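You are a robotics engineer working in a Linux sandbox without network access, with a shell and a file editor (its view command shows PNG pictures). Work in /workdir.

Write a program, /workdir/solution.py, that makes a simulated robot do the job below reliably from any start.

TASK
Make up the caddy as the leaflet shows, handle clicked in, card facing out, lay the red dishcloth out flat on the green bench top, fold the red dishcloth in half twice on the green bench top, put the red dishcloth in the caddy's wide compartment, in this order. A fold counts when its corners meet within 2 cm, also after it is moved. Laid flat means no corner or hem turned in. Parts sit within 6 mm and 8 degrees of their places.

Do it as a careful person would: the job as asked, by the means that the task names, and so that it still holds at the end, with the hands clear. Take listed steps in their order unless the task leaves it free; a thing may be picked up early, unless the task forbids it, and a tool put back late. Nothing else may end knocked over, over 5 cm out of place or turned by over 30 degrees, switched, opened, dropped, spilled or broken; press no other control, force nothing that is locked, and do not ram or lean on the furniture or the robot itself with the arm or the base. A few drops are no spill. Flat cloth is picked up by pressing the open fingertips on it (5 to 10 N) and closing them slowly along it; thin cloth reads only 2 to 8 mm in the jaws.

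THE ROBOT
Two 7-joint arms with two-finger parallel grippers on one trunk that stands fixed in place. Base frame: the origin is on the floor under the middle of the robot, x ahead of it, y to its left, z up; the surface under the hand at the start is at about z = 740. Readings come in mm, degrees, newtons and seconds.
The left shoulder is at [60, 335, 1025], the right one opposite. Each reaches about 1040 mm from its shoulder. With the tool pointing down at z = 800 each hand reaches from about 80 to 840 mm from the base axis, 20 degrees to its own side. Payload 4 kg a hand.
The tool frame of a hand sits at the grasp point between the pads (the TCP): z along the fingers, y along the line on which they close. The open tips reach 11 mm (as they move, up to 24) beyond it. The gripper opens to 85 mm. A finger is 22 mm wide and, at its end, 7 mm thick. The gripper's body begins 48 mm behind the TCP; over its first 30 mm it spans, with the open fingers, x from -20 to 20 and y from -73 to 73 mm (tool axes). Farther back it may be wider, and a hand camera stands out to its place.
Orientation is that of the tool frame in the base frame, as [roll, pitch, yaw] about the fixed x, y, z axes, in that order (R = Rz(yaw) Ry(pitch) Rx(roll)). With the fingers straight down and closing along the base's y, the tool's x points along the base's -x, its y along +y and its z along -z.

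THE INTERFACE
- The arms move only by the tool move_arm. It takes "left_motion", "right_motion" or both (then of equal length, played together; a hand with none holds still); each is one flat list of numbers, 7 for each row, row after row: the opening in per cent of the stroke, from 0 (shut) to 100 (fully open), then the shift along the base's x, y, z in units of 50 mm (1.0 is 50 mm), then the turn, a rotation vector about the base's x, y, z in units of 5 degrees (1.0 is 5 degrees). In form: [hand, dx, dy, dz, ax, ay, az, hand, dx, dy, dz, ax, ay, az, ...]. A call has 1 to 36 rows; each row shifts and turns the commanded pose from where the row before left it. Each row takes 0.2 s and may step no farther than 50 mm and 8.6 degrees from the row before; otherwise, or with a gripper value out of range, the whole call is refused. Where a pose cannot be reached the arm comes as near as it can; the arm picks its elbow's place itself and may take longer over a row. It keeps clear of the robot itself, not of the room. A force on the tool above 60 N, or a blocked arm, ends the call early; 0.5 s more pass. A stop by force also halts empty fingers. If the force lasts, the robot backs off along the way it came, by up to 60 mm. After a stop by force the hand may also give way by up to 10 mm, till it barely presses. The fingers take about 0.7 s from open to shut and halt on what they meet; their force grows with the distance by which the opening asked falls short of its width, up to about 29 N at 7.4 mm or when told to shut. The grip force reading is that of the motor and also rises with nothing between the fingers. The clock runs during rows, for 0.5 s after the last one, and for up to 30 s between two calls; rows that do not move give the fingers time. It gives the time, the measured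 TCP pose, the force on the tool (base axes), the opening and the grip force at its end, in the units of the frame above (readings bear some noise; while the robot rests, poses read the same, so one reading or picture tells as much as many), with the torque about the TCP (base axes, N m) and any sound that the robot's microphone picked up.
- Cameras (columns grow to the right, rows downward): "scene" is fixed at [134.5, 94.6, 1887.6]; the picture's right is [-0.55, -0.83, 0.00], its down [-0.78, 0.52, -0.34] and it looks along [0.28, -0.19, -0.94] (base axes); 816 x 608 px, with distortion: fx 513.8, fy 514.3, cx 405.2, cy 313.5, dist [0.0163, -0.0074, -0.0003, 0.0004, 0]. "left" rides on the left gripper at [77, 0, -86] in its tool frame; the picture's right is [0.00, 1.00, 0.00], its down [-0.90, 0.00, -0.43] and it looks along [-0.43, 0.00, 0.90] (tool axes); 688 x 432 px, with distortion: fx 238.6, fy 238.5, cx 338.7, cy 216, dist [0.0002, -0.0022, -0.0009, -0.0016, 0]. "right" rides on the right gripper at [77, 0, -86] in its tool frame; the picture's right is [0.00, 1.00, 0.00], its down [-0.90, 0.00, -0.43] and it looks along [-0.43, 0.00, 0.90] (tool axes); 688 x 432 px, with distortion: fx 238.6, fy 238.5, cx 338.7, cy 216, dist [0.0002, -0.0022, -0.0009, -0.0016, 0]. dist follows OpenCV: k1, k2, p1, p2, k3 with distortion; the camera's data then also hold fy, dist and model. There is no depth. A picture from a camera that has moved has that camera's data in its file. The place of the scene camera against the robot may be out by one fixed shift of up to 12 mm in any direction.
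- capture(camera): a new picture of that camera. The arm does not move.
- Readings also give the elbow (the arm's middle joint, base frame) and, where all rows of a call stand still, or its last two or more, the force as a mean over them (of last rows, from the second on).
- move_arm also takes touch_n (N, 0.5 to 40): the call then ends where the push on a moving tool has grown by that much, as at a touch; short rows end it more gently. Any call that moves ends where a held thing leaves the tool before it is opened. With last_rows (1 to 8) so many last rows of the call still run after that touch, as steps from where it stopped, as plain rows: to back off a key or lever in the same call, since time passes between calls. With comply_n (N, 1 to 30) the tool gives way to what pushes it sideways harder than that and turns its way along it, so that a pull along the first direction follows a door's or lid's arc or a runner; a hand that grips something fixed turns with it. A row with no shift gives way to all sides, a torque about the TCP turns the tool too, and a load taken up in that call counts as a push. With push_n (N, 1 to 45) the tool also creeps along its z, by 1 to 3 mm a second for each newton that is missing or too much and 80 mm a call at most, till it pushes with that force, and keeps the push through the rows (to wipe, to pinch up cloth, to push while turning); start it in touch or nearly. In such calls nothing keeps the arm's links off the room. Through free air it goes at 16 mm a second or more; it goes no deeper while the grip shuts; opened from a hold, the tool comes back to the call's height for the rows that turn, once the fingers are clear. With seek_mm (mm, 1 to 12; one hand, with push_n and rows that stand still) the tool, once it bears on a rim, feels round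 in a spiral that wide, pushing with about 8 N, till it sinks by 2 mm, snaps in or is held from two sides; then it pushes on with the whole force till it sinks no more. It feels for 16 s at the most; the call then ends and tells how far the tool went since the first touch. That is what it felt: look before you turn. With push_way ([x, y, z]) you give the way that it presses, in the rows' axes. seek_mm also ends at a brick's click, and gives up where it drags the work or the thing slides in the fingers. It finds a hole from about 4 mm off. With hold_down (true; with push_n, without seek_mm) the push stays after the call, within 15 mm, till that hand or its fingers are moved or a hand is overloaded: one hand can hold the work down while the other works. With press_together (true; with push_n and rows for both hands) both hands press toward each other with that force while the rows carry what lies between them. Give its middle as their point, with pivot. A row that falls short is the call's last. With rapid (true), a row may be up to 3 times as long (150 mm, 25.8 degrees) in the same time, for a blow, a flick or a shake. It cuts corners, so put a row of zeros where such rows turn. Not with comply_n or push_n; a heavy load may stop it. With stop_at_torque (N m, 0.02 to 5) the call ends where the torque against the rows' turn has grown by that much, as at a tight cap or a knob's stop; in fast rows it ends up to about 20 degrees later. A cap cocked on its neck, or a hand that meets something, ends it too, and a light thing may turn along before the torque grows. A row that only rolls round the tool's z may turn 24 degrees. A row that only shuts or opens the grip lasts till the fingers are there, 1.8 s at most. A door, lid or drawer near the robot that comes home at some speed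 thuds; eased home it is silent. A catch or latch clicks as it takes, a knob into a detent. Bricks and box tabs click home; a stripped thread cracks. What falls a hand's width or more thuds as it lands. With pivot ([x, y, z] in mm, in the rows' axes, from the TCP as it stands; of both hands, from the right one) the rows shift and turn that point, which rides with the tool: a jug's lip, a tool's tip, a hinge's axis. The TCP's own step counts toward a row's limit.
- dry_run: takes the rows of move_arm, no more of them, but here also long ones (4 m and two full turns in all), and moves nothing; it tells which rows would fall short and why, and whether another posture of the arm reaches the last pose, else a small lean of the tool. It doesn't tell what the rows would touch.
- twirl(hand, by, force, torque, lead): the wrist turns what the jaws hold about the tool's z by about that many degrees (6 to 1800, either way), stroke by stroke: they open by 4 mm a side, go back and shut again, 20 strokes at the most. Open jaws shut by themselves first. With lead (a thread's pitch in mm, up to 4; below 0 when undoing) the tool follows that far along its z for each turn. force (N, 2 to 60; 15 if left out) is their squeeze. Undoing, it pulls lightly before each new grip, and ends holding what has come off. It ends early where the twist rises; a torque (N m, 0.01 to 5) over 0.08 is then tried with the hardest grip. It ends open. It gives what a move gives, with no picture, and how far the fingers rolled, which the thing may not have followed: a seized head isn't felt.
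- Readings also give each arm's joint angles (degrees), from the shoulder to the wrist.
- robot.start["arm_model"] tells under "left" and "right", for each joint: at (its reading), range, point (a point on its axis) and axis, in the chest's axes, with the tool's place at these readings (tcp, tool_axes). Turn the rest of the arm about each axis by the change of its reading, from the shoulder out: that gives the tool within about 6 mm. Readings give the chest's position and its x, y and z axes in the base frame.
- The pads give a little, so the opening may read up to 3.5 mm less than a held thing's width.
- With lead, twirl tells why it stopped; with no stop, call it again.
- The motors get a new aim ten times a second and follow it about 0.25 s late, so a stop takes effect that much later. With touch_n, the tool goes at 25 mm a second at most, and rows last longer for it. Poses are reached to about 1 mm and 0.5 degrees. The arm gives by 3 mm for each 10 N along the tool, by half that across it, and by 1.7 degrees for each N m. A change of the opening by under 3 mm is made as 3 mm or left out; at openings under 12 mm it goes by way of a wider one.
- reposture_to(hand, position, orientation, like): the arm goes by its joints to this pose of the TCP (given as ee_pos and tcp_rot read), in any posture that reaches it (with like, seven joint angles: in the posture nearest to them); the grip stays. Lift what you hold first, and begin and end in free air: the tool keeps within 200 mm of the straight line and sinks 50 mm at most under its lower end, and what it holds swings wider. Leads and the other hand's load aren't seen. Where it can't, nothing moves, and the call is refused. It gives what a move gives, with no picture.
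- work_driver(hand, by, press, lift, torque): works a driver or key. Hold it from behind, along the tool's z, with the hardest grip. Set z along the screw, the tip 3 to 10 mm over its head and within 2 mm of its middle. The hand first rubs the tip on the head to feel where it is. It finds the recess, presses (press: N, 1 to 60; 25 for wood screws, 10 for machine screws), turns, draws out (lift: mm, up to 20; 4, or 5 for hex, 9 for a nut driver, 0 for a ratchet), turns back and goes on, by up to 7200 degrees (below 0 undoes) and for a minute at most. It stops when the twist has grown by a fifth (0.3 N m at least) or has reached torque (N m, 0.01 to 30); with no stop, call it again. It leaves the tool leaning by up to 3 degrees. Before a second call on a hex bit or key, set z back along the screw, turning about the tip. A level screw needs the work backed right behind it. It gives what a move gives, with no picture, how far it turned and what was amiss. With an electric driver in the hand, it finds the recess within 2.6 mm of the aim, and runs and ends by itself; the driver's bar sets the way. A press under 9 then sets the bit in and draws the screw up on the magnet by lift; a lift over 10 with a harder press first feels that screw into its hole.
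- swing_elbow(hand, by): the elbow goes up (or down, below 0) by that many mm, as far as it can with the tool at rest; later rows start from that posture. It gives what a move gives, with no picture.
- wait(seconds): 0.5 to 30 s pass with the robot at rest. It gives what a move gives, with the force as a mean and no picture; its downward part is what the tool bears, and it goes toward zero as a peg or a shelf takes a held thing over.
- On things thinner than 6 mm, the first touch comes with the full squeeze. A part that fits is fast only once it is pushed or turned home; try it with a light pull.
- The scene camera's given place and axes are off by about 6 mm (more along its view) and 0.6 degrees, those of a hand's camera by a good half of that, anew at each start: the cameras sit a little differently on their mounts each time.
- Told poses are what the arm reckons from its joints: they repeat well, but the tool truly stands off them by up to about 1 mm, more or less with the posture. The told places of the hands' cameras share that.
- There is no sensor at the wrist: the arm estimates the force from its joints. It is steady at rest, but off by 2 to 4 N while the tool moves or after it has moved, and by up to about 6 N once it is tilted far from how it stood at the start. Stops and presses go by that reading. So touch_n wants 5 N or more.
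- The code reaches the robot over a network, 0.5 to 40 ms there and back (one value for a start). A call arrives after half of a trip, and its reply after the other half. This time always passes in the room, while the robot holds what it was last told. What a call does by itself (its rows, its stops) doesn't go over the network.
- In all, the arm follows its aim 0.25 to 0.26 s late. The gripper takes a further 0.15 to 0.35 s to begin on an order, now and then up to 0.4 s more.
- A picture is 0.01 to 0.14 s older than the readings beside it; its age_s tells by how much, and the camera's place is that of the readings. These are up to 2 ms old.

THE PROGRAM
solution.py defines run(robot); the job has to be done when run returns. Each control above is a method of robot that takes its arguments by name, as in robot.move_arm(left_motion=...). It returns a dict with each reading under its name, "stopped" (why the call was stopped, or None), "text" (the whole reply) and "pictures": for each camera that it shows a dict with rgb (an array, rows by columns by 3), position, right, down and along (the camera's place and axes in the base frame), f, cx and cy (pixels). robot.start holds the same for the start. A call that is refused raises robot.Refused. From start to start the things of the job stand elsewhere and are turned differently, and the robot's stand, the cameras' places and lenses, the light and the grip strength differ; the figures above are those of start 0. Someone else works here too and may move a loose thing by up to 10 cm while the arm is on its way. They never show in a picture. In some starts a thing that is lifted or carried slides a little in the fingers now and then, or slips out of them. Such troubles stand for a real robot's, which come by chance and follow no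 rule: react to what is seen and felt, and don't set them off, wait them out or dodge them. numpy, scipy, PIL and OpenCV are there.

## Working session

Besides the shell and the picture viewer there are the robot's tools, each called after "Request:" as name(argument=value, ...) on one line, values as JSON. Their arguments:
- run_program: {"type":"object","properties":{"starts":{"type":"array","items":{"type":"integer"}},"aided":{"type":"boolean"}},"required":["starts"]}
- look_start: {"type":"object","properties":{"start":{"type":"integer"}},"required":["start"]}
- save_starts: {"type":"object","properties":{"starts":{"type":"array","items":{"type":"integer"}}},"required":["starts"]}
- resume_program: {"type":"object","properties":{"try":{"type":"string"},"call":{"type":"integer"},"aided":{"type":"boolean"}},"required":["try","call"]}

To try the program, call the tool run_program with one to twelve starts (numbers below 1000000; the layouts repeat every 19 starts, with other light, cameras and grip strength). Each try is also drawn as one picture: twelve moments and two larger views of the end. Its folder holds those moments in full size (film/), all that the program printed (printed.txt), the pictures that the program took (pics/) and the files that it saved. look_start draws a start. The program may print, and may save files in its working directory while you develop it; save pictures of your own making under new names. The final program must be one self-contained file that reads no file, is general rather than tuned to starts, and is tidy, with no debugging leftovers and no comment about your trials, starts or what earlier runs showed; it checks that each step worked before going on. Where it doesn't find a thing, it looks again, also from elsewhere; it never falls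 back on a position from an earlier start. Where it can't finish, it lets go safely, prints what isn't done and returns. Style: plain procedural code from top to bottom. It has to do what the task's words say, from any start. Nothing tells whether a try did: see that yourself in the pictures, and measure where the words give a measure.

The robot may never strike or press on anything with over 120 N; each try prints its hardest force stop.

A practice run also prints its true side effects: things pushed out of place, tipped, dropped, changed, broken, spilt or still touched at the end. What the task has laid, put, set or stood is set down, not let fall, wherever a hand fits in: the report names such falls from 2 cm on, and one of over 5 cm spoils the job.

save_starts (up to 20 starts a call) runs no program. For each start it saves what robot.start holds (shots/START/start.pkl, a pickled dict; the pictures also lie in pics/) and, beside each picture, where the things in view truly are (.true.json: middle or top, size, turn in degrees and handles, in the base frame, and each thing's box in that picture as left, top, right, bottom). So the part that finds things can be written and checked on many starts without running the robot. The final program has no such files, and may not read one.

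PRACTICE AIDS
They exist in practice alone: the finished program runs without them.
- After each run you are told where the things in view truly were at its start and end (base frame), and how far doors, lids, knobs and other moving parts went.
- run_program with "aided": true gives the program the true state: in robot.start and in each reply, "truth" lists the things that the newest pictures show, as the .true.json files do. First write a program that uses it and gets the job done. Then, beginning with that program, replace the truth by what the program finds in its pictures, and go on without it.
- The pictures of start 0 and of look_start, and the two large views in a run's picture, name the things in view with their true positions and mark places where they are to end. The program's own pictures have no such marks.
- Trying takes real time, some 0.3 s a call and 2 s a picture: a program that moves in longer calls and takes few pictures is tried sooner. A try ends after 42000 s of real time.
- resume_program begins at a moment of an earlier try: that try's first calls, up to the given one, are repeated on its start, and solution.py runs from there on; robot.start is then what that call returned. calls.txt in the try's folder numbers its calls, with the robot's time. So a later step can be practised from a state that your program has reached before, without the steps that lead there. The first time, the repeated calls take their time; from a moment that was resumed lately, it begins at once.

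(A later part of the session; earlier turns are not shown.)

```bash
cd /workdir; cat runs/075_start81/log.txt | cut -c1-220 | tail -50; echo ------; cat runs/075_start86/log.txt | cut -c1-220 | tail -50
```

```text
[77 138.2] spot caddy [ 370.  -173.9  -88.7] 1.00 [0.1 0.2 0.3]
[79 141.7] propped [366.6 -64.1 -89.3  17.1 -12.4  -2.2] 0.72 0.18
[79 141.7] spot insert [366.6 -64.1 -89.3  17.1 -12.4  -2.2] 0.72 [-0.4  4.9  0.7]
[82 148.3] grip insert 50.0 [ 0.3 -0.1 -0.6 -0.  -0.1 -0.1]
[86 151.8] unmoved 56 56
[89 158.4] seat insert [-0.6  0.2  3.7  0.  -0.1 -0.4] [0.1 0.5 0.7] (array([-111.1,   -0.9,    0. ]), 31, [744.0, 828.0])
[92 161.9] home insert lean 15 (array([-111.1,    0.1,    0. ]), 31, [744.0, 828.0])
[94 163.4] propped [366.9 -44.8 -88.5  20.2 -30.8  -0.1] 0.86 0.20
[94 163.4] spot insert [366.9 -44.8 -88.5  20.2 -30.8  -0.1] 0.86 [-0.1 14.2  0.5]
[96 167.5] spot caddy [ 369.3 -170.3  -88.7] 1.00 [ 0.5 -0.2  0.3]
[98 171.0] propped [366.6 -45.3 -88.5  18.4 -30.8  -0. ] 0.86 0.16
[98 171.0] spot insert [366.6 -45.3 -88.5  18.4 -30.8  -0. ] 0.86 [-0.4 13.7  0.5]
[101 178.1] grip insert 50.0 [ 0.1  0.7  0.3 -0.3  0.  -0.1]
[103 179.2] STOP stopped in row 3 (left hand): the held thing left the tool; the commanded pose is now the measured one
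[104 181.5] SLIPPED [367.3 -92.5 942.6  91.2  -0.5  14.4] (array([-110.1,    0.1,    0. ]), 28, [744.0, 825.0])
[107 186.6] spot caddy [ 369.2 -170.2  -88.8] 1.00 [ 0.4 -0.1  0.2]
[109 190.0] propped [366.9 -71.5 -88.8  16.4  27.2   0.1] 0.96 0.40
[109 190.0] spot insert [366.9 -71.5 -88.8  16.4  27.2   0.1] 0.96 [ -0.1 -11.5   0.2]
[111 191.8] propped [367.6 -71.6 -88.8  17.   27.5   0.2] 0.96 0.17
[111 191.8] spot insert [367.6 -71.6 -88.8  17.   27.5   0.2] 0.96 [  0.6 -11.6   0.2]
[114 199.0] grip insert 50.0 [ 1.2 -0.7  0.9  0.4  0.6  0.1]
[118 202.4] unmoved 57 57
[121 208.8] seat insert [-0.4  0.4  4.6  0.1  0.   0.1] [-0.2  1.7  0.4] (array([-112.1,   -0.9,    0. ]), 27, [748.0, 829.0])
[124 212.5] home insert lean 15 (array([-110.1,   -0.9,    0. ]), 29, [744.0, 827.0])
[126 214.0] propped [366.7 -50.3 -88.5  20.2 -20.5   0.9] 0.55 0.18
[126 214.0] spot insert [366.7 -50.3 -88.5  20.2 -20.5   0.9] 0.55 [0.7 5.7 0.5]
[128 217.9] spot caddy [ 369.  -165.6  -88.7] 1.00 [0.2 0.5 0.3]
[130 221.4] propped [366.3 -55.5 -88.9  20.4 -11.8  -0.8] 0.48 0.10
[130 221.4] spot insert [366.3 -55.5 -88.9  20.4 -11.8  -0.8] 0.48 [0.3 0.5 0.1]
[132 223.4] propped [366.5 -42.9 -88.7  16.8 -29.7  -0.2] 0.87 0.21
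[132 223.4] spot insert [366.5 -42.9 -88.7  16.8 -29.7  -0.2] 0.87 [ 0.5 13.1  0.3]
[134 229.2] propped [366.7 -44.3 -88.7  18.1 -29.6   0.1] 0.86 0.19
[134 229.2] spot insert [366.7 -44.3 -88.7  18.1 -29.6   0.1] 0.86 [ 0.7 11.7  0.3]
[137 236.3] grip insert 50.0 [ 0.6 -0.1  1.  -0.1  0.3  0. ]
[141 240.1] unmoved 56 56
[144 245.6] seat insert [-0.6  0.6 10.6 -0.1 -0.4 -0.1] [-0.1  0.4  0.7] (array([-105.8,   -0.7,   -1. ]), 19, [750.0, 828.0])
[147 249.1] home insert lean 15 (array([-105.3,   -0.7,   -1. ]), 19, [750.0, 828.0])
[149 250.7] propped [364.6 -47.3 -88.3  21.3 -12.9  -1.6] 0.71 0.29
[149 250.7] spot insert [364.6 -47.3 -88.3  21.3 -12.9  -1.6] 0.71 [-0.4  4.7  0.7]
[151 254.6] spot caddy [ 370.  -157.3  -87.5] 1.00 [ 0.6 -0.1  0.5]
[153 258.1] propped [364.4 -47.5 -88.3  20.  -13.2  -1.6] 0.77 0.18
[153 258.1] spot insert [364.4 -47.5 -88.3  20.  -13.2  -1.6] 0.77 [-0.6  4.5  0.7]
[156 264.7] grip insert 50.0 [-0.2  0.2  0.  -0.   0.1 -0.1]
[160 268.9] unmoved 57 57
[163 276.1] seat insert [-0.3 -1.1  3.6 -0.3 -0.2 -0. ] [0.1 1.6 1.3] (array([-110.3,   -1.5,    0. ]), 30, [744.0, 827.0])
[166 279.6] home insert lean 15 (array([-109.4,   -2.6,    0. ]), 29, [744.0, 827.0])
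[168 281.1] propped [363.8 -38.8 -88.   20.  -20.3  -1.5] 0.56 0.18
[168 281.1] spot insert [363.8 -38.8 -88.   20.  -20.3  -1.5] 0.56 [-0.2  6.2  0. ]
[172 291.4] Stopped, as the insert does not go into its place. Not done: making up the caddy; laying the dishcloth out flat; folding it twice; putting it in the caddy.
[172 291.4] PARTS {'insert': (array([-109.4,   -2.6,    0. ]), 29, [744.0, 827.0]), 'handle': (array([-572. ,  158.7,   99. ]), 0, [746.0, 876.0]), 'brush': (array([-475.3,    7.2,    9. ]), 0, [746.0, 834.0]), 'tub': (a
------
[137 244.4] seat bottle [-0.1  0.2  0.7  0.1 -0.1  0.2] [1.2 1.5 2.2] (array([-115. ,  -64.8,    1. ]), 0, [744.0, 873.0])
[140 247.4] home bottle lean 0 (array([-115. ,  -64.8,    1. ]), 0, [744.0, 873.0])
[140 247.4] ===== card
[142 250.9] spot caddy [ 425.5 -245.1  -89.5] 1.00 [-0.3 -0.1  0.5]
[144 255.8] spot card [331.9 458.2 -96.1] 1.00 [ 0.9  0.2 -0.1]
[147 261.1] grip card 0.9 [ 0.  -0.   0.2  0.  -0.2  0.1]
[148 261.1] STOP stopped in row 3 (left hand): the held thing left the tool; the commanded pose is now the measured one
[149 263.6] SLIPPED [332.4 459.9 845.5  83.8  -0.   -3.1] (array([-704. ,  -94.8,   -6. ]), 2, [746.0, 801.0])
[152 269.8] spot caddy [ 425.7 -244.6  -89.5] 1.00 [-0.   0.4  0.5]
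[154 274.6] spot card [330.2 459.5 -96.4] 1.00 [-0.8  0.5 -0.4]
[157 279.8] grip card 0.9 [ 1.3  0.2 -0.6  0.1 -0.2 -0.1]
[158 279.8] STOP stopped in row 3 (left hand): the held thing left the tool; the commanded pose is now the measured one
[159 282.1] SLIPPED [329.6 460.  845.1  83.7  -0.1  -2.7] (array([-704. ,  -94.8,   -6. ]), 0, [746.0, 801.0])
[162 288.2] spot caddy [ 425.8 -244.8  -89.6] 1.00 [0.1 0.2 0.4]
[164 293.1] spot card [330.4 459.2 -96.4] 1.00 [-0.6  0.2 -0.4]
[167 298.4] grip card 0.9 [ 0.4 -0.3  0.3  0.3  0.3 -0. ]
[171 305.9] unmoved 61 61
[174 312.6] seat card [-0.1 -0.   3.8  0.  -0.2 -0.2] [-0.2 -1.1  1.2] (array([  49. , -109.2,   -1. ]), 0, [752.0, 807.0])
[177 315.9] home card lean 3 (array([  49. , -109.2,   -1. ]), 0, [752.0, 807.0])
[180 323.5] spot caddy [ 423.9 -245.5  -89.5] 1.00 [-1.4 -0.4 -0.5]
[183 331.0] caddy grip 72.0 [ 0.1 -0.2 -2.1  0.1  0.4  0. ]
[190 344.2] spot caddy [ 419.6 -259.1   -0.2] 1.00 [-2.4  0.2 -0.2]
[192 348.1] heap [ 370. -117.] [602. 105.]
[194 351.8] spot caddy [ 420.2 -258.7   -0.2] 0.97 [-1.8  0.6 -0.2]
[197 358.7] caddy grip 72.0 [-0.9 -0.8 -1.6  0.1  0.1 -0. ]
[204 365.6] spot caddy [ 420.6 -297.    -0.2] 1.00 [-1.4  0.2 -0.2]
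[206 369.5] heap [ 370. -119.] [602. 110.]
[207 372.2] ===== pad
[209 377.1] spot caddy [ 422.1 -296.4   -0.3] 1.00 [ 0.1  0.9 -0.3]
[211 382.0] spot pad [319.5 347.1 -96.4] 1.00 [ 0.5  0.1 -0.4]
[214 387.5] grip pad 62.1 [-0.2 -0.   0.6 -0.1  0.5 -0.1]
[218 393.6] unmoved 10 10
[220 395.0] STOP stopped in row 1 (left hand): the held thing left the tool; the commanded pose is now the measured one
[221 396.6] SLIPPED [ 473.2 -176.1  860.5  270.     0.3    0.1] (array([ 48. , 120.2,   2. ]), 23, [752.0, 822.0])
[224 400.2] spot caddy [ 421.6 -296.1   -0.2] 0.86 [-0.4  1.2 -0.2]
[226 402.3] spot pad [ 463.4 -178.9   -3.1] 0.25 [-6.6 -1.9 -5.1]
[228 404.3] spot pad [479.1 -72.7  22.1] 0.25 [  9.1 104.3  20.1]
[230 407.0] spot pad [483.9 -76.   21.9] 0.50 [ 13.9 101.   19.9]
[232 415.3] spot pad [ 465.5 -180.7    2.5] 0.12 [-4.5 -3.7  0.5]
[235 425.6] spot pad [ 464.2 -177.3    1.4] 0.12 [-5.8 -0.3 -0.6]
[237 427.3] spot pad [477.  -76.3  22.4] 0.25 [  7.  100.7  20.4]
[239 431.5] spot fallen pad [502.9  44.2 -90.1] 0.56 [ 32.9 221.2 -92.1]
[241 440.1] spot fallen pad [494.7 -20.2  71.6] 0.33 [ 24.7 156.8  69.6]
[243 441.7] spot fallen pad [500.2  35.4  96.1] 0.42 [ 30.2 212.4  94.1]
[246 451.8] spot fallen pad [501.4  32.1  94.5] 0.50 [ 31.4 209.1  92.5]
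[248 460.2] spot fallen pad [502.7  48.4   9.6] 0.25 [ 32.7 225.4   7.6]
[250 463.1] spot fallen pad [494.8 -20.1  71. ] 0.33 [ 24.8 156.9  69. ]
[252 464.8] spot fallen pad [500.1  35.3  96.3] 0.42 [ 30.1 212.3  94.3]
[256 478.9] Stopped, as the fallen pad is not to be seen. Not done: making up the caddy; laying the dishcloth out flat; folding it twice; putting it in the caddy.
[256 478.9] PARTS {'insert': (array([-109. ,    1.2,    0. ]), 0, [744.0, 794.0]), 'handle': (array([-58. ,   0.2,   0. ]), 0, [744.0, 874.0]), 'brush': (array([-115. ,   66.2,    0. ]), 0, [744.0, 832.0]), 'tub': (array
```

```bash
cd /workdir; cat src/a_head.py; cat src/e_assembly.py
```

```text
from contextlib import suppress

import cv2
import numpy as np
from scipy.ndimage import gaussian_filter
from scipy.optimize import least_squares
from scipy.spatial.transform import Rotation

HANDS = ("left", "right")
SHOULDER = {"left": np.array([60.0, 335.0, 1025.0]), "right": np.array([60.0, -335.0, 1025.0])}
SIDE_OF = {"left": 1, "right": -1}
EASY_JOINTS = [0, 22, 0, 86, 0, 72, 0]
CAMERA_IN_TOOL = np.array([77.0, 0.0, -86.0])
SIGHT_IN_TOOL = np.array([-0.15, 0.0, 1.0])
FINGER_ROW = 245
BENCH_Z = 740.0
TRAY_Z = 746.0
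CADDY_Z = 744.0
CLEAR_Z = 885.0
AHEAD, LEFTWARD = np.eye(2)
TIP = 24.0
SHUT = -85.0
SIDE = 290.0
STRIPE = 11.0
CHECK = SIDE / 6 - STRIPE
ROUNDS = 20
ATTEMPTS = 5
STEPS = ("making up the caddy", "laying the dishcloth out flat", "folding it twice", "putting it in the caddy")

COLOURS = {"teal": (-1.15, 0.5, 0.5), "white": (0, 0, 1), "pale": (-0.6, 0, 1.3), "wood": (1, 0, -1.5), "green": (-0.8, 1, -0.2)}
HOLE_X = -6.3
HOLES = {"brush": (64, 23.2), "tub": (0, 25.4), "bottle": (-64, 22.4)}

# The parts in the leaflet's order: place on the tray (from the insert), place in the caddy (foot above its floor),
# fingertips on the part, turn and lean of the tool against the part, width in the jaws, depth of the seat.
PARTS = {
    "insert": dict(tray=(0, 0, 0), home=(-110, 0, 0), tips=(29, 0, 33), turn=180, lean=15, width=50, depth=36),
    "handle": dict(tray=(65, 0, 0), home=(-58.4, 0, 0), tips=(0, 0, 104), turn=270, lean=0, width=6, depth=36),
    "brush": dict(tray=(-100, -72, -90), home=(HOLE_X, 64, 0), tips=(0, 0, 60), turn=180, lean=0, width=31, depth=30),
    "tub": dict(tray=(-100, 0, -90), home=(HOLE_X, 0, 0), tips=(0, 0, 72), turn=180, lean=0, width=47, depth=30),
    "bottle": dict(tray=(-100, 72, -90), home=(HOLE_X, -64, 0), tips=(0, 0, 109), turn=180, lean=0, width=24, depth=30),
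    "card": dict(tray=(-168, 50, -90), home=(50, -108.3, 8), tips=(0, 0, 40), turn=180, lean=0, width=1, depth=28),
    "pad": dict(tray=(-168, -62, -90), home=(50, 120, 8), tips=(0, 0, 36), turn=270, lean=0, width=62, depth=24),
}
# How each thing is looked at: the point aimed at, the tool's turn against the thing, and the tool's height.
VIEWS = {"caddy": ((0, 15), 270, 995), "insert": ((-60, 0), 180, 960), "handle": ((55, 0), 180, 960),
         "brush": ((-40, 0), 180, 930), "tub": ((-35, 0), 180, 930), "bottle": ((-30, 0), 180, 940),
         "card": ((0, 70), 180, 930), "pad": ((0, 0), 270, 900), "fallen pad": ((0, 0), 270, 900)}
# Where the caddy is held to slide it, empty and made up: the point, the tool's height, the width in the jaws.
BY_CHANNEL = ((-58.4, 0), 780, 15)
BY_POCKET = ((50, 121), 768, 72)

state = {}


class Trouble(Exception):
    """A step that cannot be completed."""


class Setback(Trouble):
    """A step that went wrong and may be begun anew."""


class Slipped(Setback):
    """A held thing has left the fingers."""


# ---------------------------------------------------------------- moving the caddy

def survey(hand, name, foot, near, turn):
    """Finds a large thing from high above its side of the bench; gives its place and the picture."""
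    for shift in ((0, 0), (50, 0), (-40, 80), (0, -100)):
        picture = look(hand, [*(near[:2] + shift), BENCH_Z], 1080, 180)
        place = spot(picture, name, foot, near, 220, turn)
        if place is not None:
            return place, picture
    raise Trouble(f"the {name} is not to be seen")


def slide_caddy(path, hold):
    """Slides the caddy over the bench top with the right hand along a path; gives the place where the hand left it."""
    point, z, wide = hold
    steps = [p for a, b in zip(path, path[1:]) for p in np.linspace(a, b, 2 + int(abs(b[2] - a[2]) / 10))]
    turn = min(range(-810, 811, 180),
               key=lambda t: max(abs(p[2] + t - easy_yaw("right", on(p, point))) for p in steps))
    poses = [pose(on(p, point), z + 2, p[2] + turn) for p in steps]
    set_opening("right", min(85, wide + 25))
    go_to("right", shifted(poses[0], dz=42), 950)
    move("right", shifted(poses[0], dz=-2), touch_n=10)
    grip("right", 0)
    print("caddy grip", width("right"), here("right") - poses[0])  #D
    if abs(width("right") - wide) < 4:
        with suppress(Setback):
            move("right", *poses, speed=120, turn=30)
        move("right", shifted(here("right"), dz=-2))
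    held = here("right")[[0, 1, 3]] - [0, 0, turn]
    grip("right", min(85, wide + 25))
    move("right", shifted(here("right"), dz=50))
    travel("right", at_height(here("right"), 950))
    return np.append(on(held, np.negative(point)), held[2])


def bring_caddy(goal, hold, turn_at=None):
    """Brings the caddy to a place, turning it clear of the cloth and with its pocket away from the robot."""
    for _ in range(5):
        caddy = state["caddy"] = locate("right", "caddy", BENCH_Z, state["caddy"])
        caddy[2] = wrap(caddy[2] + 90) - 90
        if apart(goal, caddy) < 15 and abs(goal[2] - caddy[2]) < 4:
            return
        turning = turn_at is not None and abs(goal[2] - caddy[2]) > 10
        detour = [np.append(turn_at, caddy[2]), np.append(turn_at, goal[2])] if turning else []
        state["caddy"] = slide_caddy([caddy, *detour, goal], hold)
    raise Trouble("the caddy could not be moved")


def heap_edge(picture):
    """How far to the right the cloth reaches."""
    cloth = see_cloth(picture, [state["front"] + 230, 30])
    if cloth is None:
        raise Trouble("the dishcloth is not to be seen")
    print("heap", cloth["outline"].min(0), cloth["outline"].max(0))  #D
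    state["cloth"] = cloth["middle"]
    return cloth["outline"][:, 1].min()


def set_caddy_beside_cloth(edge, yaw, hold):
    """Stands the caddy at a yaw just clear of the cloth, where the left arm reaches it; gives the cloth's edge."""
    front = state["front"]
    for _ in range(3):
        turn_at = [front + 155, min(state["caddy"][1] - 40, edge - 215)]
        bring_caddy(np.array([front + 150, edge - 180, yaw]), hold, turn_at)
        edge = heap_edge(look("right", [front + 220, edge - 130, BENCH_Z], 1080, 180))
        if edge - state["caddy"][1] > 160:
            rest("right")
            return edge
    raise Trouble("the dishcloth does not come clear of the caddy")


# ---------------------------------------------------------------- making up the caddy

def hold_pose(name, place, foot, lean):
    """The left hand's pose when it holds a part that stands at a place."""
    part = PARTS[name]
    axes, origin = frame_of(place, foot)
    tips = origin + axes @ part["tips"]
    yaw = nearest_yaw("left", tips, place[2] + part["turn"], 360, easy_yaw("left", tips))
    p = pose(tips, tips[2], yaw, -lean * heading(yaw) - np.degrees(axes[:2, 2]))
    p[:3] -= TIP * tool_axes(p)[:, 2]
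    return p


def look_at_seat(name):
    """Finds anew what takes a part: the insert for the round things, the caddy for the rest."""
    base = "insert" if name in HOLES else "caddy"
    state[base] = locate("left", base, CADDY_Z if name in HOLES else BENCH_Z, state[base])


def home_of(name):
    """A part's place in the caddy and the height of its foot."""
    base, home = state["insert" if name in HOLES else "caddy"], PARTS[name]["home"]
    return np.append(on(base, home), base[2]), CADDY_Z + home[2]


def lean_for(name, place):
    """The lean of the grip that suits the arm both where the part stands and over its place in the caddy."""
    def strain(lean):
        near = stretch_of("left", hold_pose(name, place, TRAY_Z, lean))
        far = stretch_of("left", shifted(hold_pose(name, *home_of(name), lean), dz=60))
        return abs(lean - PARTS[name]["lean"]) + 5 * max(0, 252 - near) + max(0, far - 688)
    return min(range(-30, 36), key=strain)


def carry_height(name):
    return CLEAR_Z + PARTS[name]["tips"][2] + TIP


def let_go_of(name):
    grip("left", PARTS[name]["width"] + 14)
    move("left", shifted(here("left"), dz=35), speed=80)
    travel("left", at_height(here("left"), 940))


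def pick_up(name, p):
    """Grips a part and lifts it clear; tells whether it is in the jaws."""
    wide = PARTS[name]["width"]
    set_opening("left", min(85, wide + 22))
    go_to("left", shifted(p, dz=35))
    move("left", p, touch_n=8)
    grip("left", 0)
    print("grip", name, width("left"), here("left") - p)  #D
    if abs(width("left") - wide) > 4 or width("left") < 0.3 or here("left")[2] > p[2] + 6:
        grip("left", min(85, wide + 22))
        travel("left", at_height(here("left"), 940))
        return False
    state["holds"]["left"] = wide / 3
    move("left", shifted(p, dz=35), speed=60)
    travel("left", at_height(p, carry_height(name)))
    return True


def carry_to_seat(name, lean):
    """Carries a held part over its seat, keeping well in from the bench's edge; gives the pose in which it sits."""
    start, end = here("left"), at_height(hold_pose(name, *home_of(name), lean), carry_height(name))
    stations = [start + share * (end - start) for share in (0.2, 0.8)]
    travel("left", *[shifted(p, max(0, state["front"] + 130 - p[0]) * AHEAD) for p in stations], end)
    if not caddy_unmoved():
        state["caddy"] = locate("left", "caddy", BENCH_Z, state["caddy"])
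        if name in HOLES:
            look_at_seat(name)
    return hold_pose(name, *home_of(name), lean)


def lower_into_seat(name, p):
    """Lowers a held part into its seat, feeling round for it where it meets the rim; tells whether it went in."""
    depth = PARTS[name]["depth"]
    go_to("left", shifted(p, dz=depth + 25), carry_height(name))
    if name in HOLES:
        shifts = [d * heading(p[3] + angle) for d, angle in ((0, 0), (2, 0), (2, 180), (2, 90), (2, 270), (4, 0), (4, 180))]
    else:
        way = heading(p[3] + (0 if name in ("insert", "pad") else 90))
        shifts = [d * way for d in ((0, 2) if name == "insert" else (0, 1.5, -1.5, 3, -3))]
    for shift in shifts:
        aim = shifted(p, shift)
        move("left", shifted(aim, dz=depth + 12), speed=60)
        move("left", shifted(aim, dz=-3), speed=15, touch_n=6)
        print("seat", name, here("left") - p, force("left"), TRUE(name))  #D
        if here("left")[2] < p[2] + depth - 12:
            return True
        move("left", at_height(here("left"), p[2] + depth + 12), speed=60)
    return False


def click_in():
    """Pushes the handle down, harder each time, until its catches are heard to take."""
    for _ in range(4):
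        if not state["clicked"]:
            move("left", shifted(here("left"), dz=-10), speed=10, touch_n=12)
            print("push", here("left"), force("left"), state["clicked"])  #D
    return state["clicked"]


def set_back(name, p):
    go_to("left", shifted(p, dz=45), carry_height(name))
    move("left", shifted(p, dz=-2), speed=20, touch_n=6)
    let_go_of(name)


def fell_into_seat(name, lean):
    """Whether a part that has left the fingers was already so deep in its seat that it can only have gone home."""
    offset = here("left") - hold_pose(name, *home_of(name), lean)
    return name != "handle" and np.linalg.norm(offset[:2]) < 6 and offset[2] < PARTS[name]["depth"] - 10


def stand_pad_up(near):
    """Takes the pad, fallen on its side near a place, back to the tray and stands it up there; gives where it stands."""
    stand = np.append(on(state["tray"], (-50, 0)), 0)
    for _ in range(5):
        lying = spot(look("left", [*near[:2], BENCH_Z], 1080, 180), "fallen pad", BENCH_Z + 3, near, 280, 90)
        if lying is None:
            break
        lying[2] = wrap(lying[2], 180)
        on_tray = apart(lying, stand) < 30 and abs(lying[2]) < 20
        lying = locate("left", "fallen pad", TRAY_Z if on_tray else BENCH_Z, lying)
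        if on_tray:
            way = heading(lying[2] + 90)
            source = pose(lying[:2] - 23 * way, TRAY_Z + 26, lying[2] + 270, 45 * way)
            goal = pose(stand[:2] + 15 * LEFTWARD, TRAY_Z + 48, 270, -45 * LEFTWARD)
        else:
            source = within_reach("left", pose(lying, BENCH_Z + 27, nearest_yaw("left", lying, lying[2] + 90)))
            goal = pose(stand, TRAY_Z + 27, nearest_yaw("left", stand, 90))
        state["taken"] = "pad", goal
        with suppress(Slipped):
            if pick_up("pad", source):
                set_back("pad", goal)
                if on_tray:
                    break
        near = np.append(here("left")[:2], 0)
    return stand


def find_part(name, near):
    """Finds a part where it stands; the pad is stood up first if it does not."""
    try:
        return locate("left", name, TRAY_Z, near)
    except Trouble:
        if name != "pad":
            raise
    return locate("left", name, TRAY_Z, stand_pad_up(near))


def install(name):
    """Takes a part from the tray to its place; one that slips or will not go in is found and gripped anew."""
    print("=====", name)  #D
    x, y, turn = PARTS[name]["tray"]
    place = np.append(on(state["tray"], (x, y)), state["tray"][2] + turn)
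    for _ in range(6):
        look_at_seat(name)
        place = find_part(name, place)
        lean = lean_for(name, place)
        source = hold_pose(name, place, TRAY_Z, lean)
        state.update(clicked=False, taken=(name, source))
        try:
            if not pick_up(name, source):
                continue
            if not lower_into_seat(name, carry_to_seat(name, lean)) or (name == "handle" and not click_in()):
                set_back(name, source)
                continue
        except Slipped:
            print("SLIPPED", here("left"), TRUE(name))  #D
            if not fell_into_seat(name, lean):
                place = place[:3] + (here("left") - source)[[0, 1, 3]]
                grip("left", PARTS[name]["width"] + 14)
                continue
        let_go_of(name)
        print("home", name, "lean", lean, TRUE(name))  #D
        if name != "insert":
            return
        home, foot = home_of(name)
        place = state["insert"] = locate("left", name, foot, home)
        if apart(place, home) < 6 and len(place) == 3:
            return
    raise Trouble(f"the {name} does not go into its place")


def survey_bench():
    """Finds the tray, the caddy, the bench's edges and the cloth; gives how far to the right the cloth reaches."""
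    for hand in HANDS:
        ready_arm(hand)
    state["tray"], _ = survey("left", "insert", TRAY_Z, np.array([470.0, 380.0, 0.0]), 40)
    caddy, picture = survey("right", "caddy", BENCH_Z, np.array([480.0, -230.0, 0.0]), 180)
    state["caddy"] = calibrate("right", caddy)
    picture = remounted(picture, state["mount"]["right"])
    state["front"], state["right end"] = bench_corner(picture)
    print("bench", state["front"], state["right end"])  #D
    return heap_edge(picture)


def park_caddy():
    """Stands the caddy at the right end of the bench and notes the room that is then free for the cloth."""
    rest("left")
    bring_caddy(np.array([state["front"] + 165, max(state["right end"] + 130, -460), 0]), BY_POCKET)
    state["tray edge"] = on(state["tray"], [(95, -110), (-195, -110)])[:, 1].min()
    state["middle"] = np.array([state["front"] + 180, (state["tray edge"] + state["caddy"][1] + 135) / 2])


def make_up_caddy():
    edge = set_caddy_beside_cloth(survey_bench(), -90, BY_CHANNEL)
    state["caddy"] = calibrate("left", state["caddy"])
    for name in PARTS:
        if name == "pad":
            rest("left")
            set_caddy_beside_cloth(edge, 0, BY_POCKET)
        install(name)
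    park_caddy()
```

```bash
cd /workdir; cat runs/075_start81/log.txt | cut -c1-220 | head -40; ls runs/075_start81 | head -30; ls runs/075_start81/pics | head -80
```

```text
[4 18.1] spot insert [446.9 410.2  10.7] 1.00 [ 0.9 -0.8 -0.3]
[6 24.2] spot caddy [ 425.9 -155.8   89.1] 0.98 [ 1.1 -2.7  0.1]
[16 39.9] calibrate right [ 423.7 -153.7   88.9] 0.89 [-0.3  5.  -1.2  0.3 -0.2  0.2] [-1.1 -0.6 -0.1]
[16 39.9] bench 216 -538
[16 39.9] heap [352.  20.] [552. 168.]
[18 44.6] spot caddy [ 423.6 -153.8   88.8] 0.94 [-1.2 -0.7 -0.2]
[21 51.1] caddy grip 15.1 [-0.2  0.6 -1.4  0.1 -0.1  0.1]
[29 66.7] spot caddy [ 363.4 -160.5  -90.5] 0.96 [-1.8 -0.5 -0.5]
[31 68.8] heap [353.  -1.] [554. 162.]
[33 70.7] spot caddy [ 363.8 -159.9  -90.6] 0.94 [-1.5  0.1 -0.6]
[36 76.4] caddy grip 15.1 [-0.2 -0.4 -2.1 -0.2  0.1  0.3]
[43 82.9] spot caddy [ 366.8 -180.9  -90.1] 0.89 [-0.9 -0.9 -0.1]
[45 84.7] heap [353. -14.] [554. 163.]
[56 103.9] calibrate left [ 368.5 -179.3  -89.8] 0.90 [ 0.3 -0.8 -3.5 -0.4 -0.1 -0.4] [0.7 0.7 0.2]
[56 103.9] ===== insert
[58 107.2] spot caddy [ 368.5 -179.6  -89.8] 0.91 [0.7 0.4 0.2]
[60 111.0] propped [445.8 410.9  11.2  -0.2  -0.6   0.1] 1.00 1.00
[60 111.0] spot insert [446.1 410.9  11.2] 1.00 [ 0.1 -0.1  0.2]
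[63 117.6] grip insert 50.0 [-0.6 -0.6 -0.1  0.3  0.   0.3]
[67 123.4] unmoved 65 65
[70 129.1] seat insert [-0.2 -1.  13.4  0.  -0.9  0.6] [0.  0.7 1.7] (array([-106.1,   -1. ,   -1. ]), 16, [753.0, 829.0])
[73 132.6] home insert lean 15 (array([-105.1,   -1. ,   -1. ]), 19, [745.0, 828.0])
[75 134.1] propped [366.4 -64.2 -89.3  18.6 -12.1  -2.6] 0.74 0.22
[75 134.1] spot insert [366.4 -64.2 -89.3  18.6 -12.1  -2.6] 0.74 [-0.6  4.8  0.7]
[77 138.2] spot caddy [ 370.  -173.9  -88.7] 1.00 [0.1 0.2 0.3]
[79 141.7] propped [366.6 -64.1 -89.3  17.1 -12.4  -2.2] 0.72 0.18
[79 141.7] spot insert [366.6 -64.1 -89.3  17.1 -12.4  -2.2] 0.72 [-0.4  4.9  0.7]
[82 148.3] grip insert 50.0 [ 0.3 -0.1 -0.6 -0.  -0.1 -0.1]
[86 151.8] unmoved 56 56
[89 158.4] seat insert [-0.6  0.2  3.7  0.  -0.1 -0.4] [0.1 0.5 0.7] (array([-111.1,   -0.9,    0. ]), 31, [744.0, 828.0])
[92 161.9] home insert lean 15 (array([-111.1,    0.1,    0. ]), 31, [744.0, 828.0])
[94 163.4] propped [366.9 -44.8 -88.5  20.2 -30.8  -0.1] 0.86 0.20
[94 163.4] spot insert [366.9 -44.8 -88.5  20.2 -30.8  -0.1] 0.86 [-0.1 14.2  0.5]
[96 167.5] spot caddy [ 369.3 -170.3  -88.7] 1.00 [ 0.5 -0.2  0.3]
[98 171.0] propped [366.6 -45.3 -88.5  18.4 -30.8  -0. ] 0.86 0.16
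[98 171.0] spot insert [366.6 -45.3 -88.5  18.4 -30.8  -0. ] 0.86 [-0.4 13.7  0.5]
[101 178.1] grip insert 50.0 [ 0.1  0.7  0.3 -0.3  0.  -0.1]
[103 179.2] STOP stopped in row 3 (left hand): the held thing left the tool; the commanded pose is now the measured one
[104 181.5] SLIPPED [367.3 -92.5 942.6  91.2  -0.5  14.4] (array([-110.1,    0.1,    0. ]), 28, [744.0, 825.0])
[107 186.6] spot caddy [ 369.2 -170.2  -88.8] 1.00 [ 0.4 -0.1  0.2]
calls.txt
film
film.png
log.txt
p004.png
p006.png
p008.png
p010.png
p012.png
p014.png
p016.png
p018.png
p029.png
p031.png
p033.png
p043.png
p045.png
p048.png
p050.png
p052.png
p054.png
p056.png
p058.png
p060.png
p067.png
p075.png
p077.png
p079.png
p086.png
p094.png
000_left.json
000_left.png
000_right.json
000_right.png
000_scene.json
000_scene.png
006_left.json
006_left.png
009_right.json
009_right.png
011_right.json
011_right.png
014_right.json
014_right.png
016_right.json
016_right.png
019_right.json
019_right.png
021_right.json
021_right.png
024_right.json
024_right.png
038_right.json
038_right.png
041_right.json
041_right.png
043_right.json
043_right.png
055_right.json
055_right.png
057_right.json
057_right.png
061_left.json
061_left.png
064_left.json
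064_left.png
066_left.json
066_left.png
069_left.json
069_left.png
071_left.json
071_left.png
074_left.json
074_left.png
076_left.json
076_left.png
085_left.json
085_left.png
094_left.json
094_left.png
097_left.json
097_left.png
099_left.json
099_left.png
107_left.json
107_left.png
117_left.json
117_left.png
119_left.json
119_left.png
121_left.json
121_left.png
132_left.json
132_left.png
134_left.json
134_left.png
136_left.json
136_left.png
144_left.json
144_left.png
153_left.json
153_left.png
155_left.json
155_left.png
158_left.json
158_left.png
160_left.json
160_left.png
162_left.json
162_left.png
```

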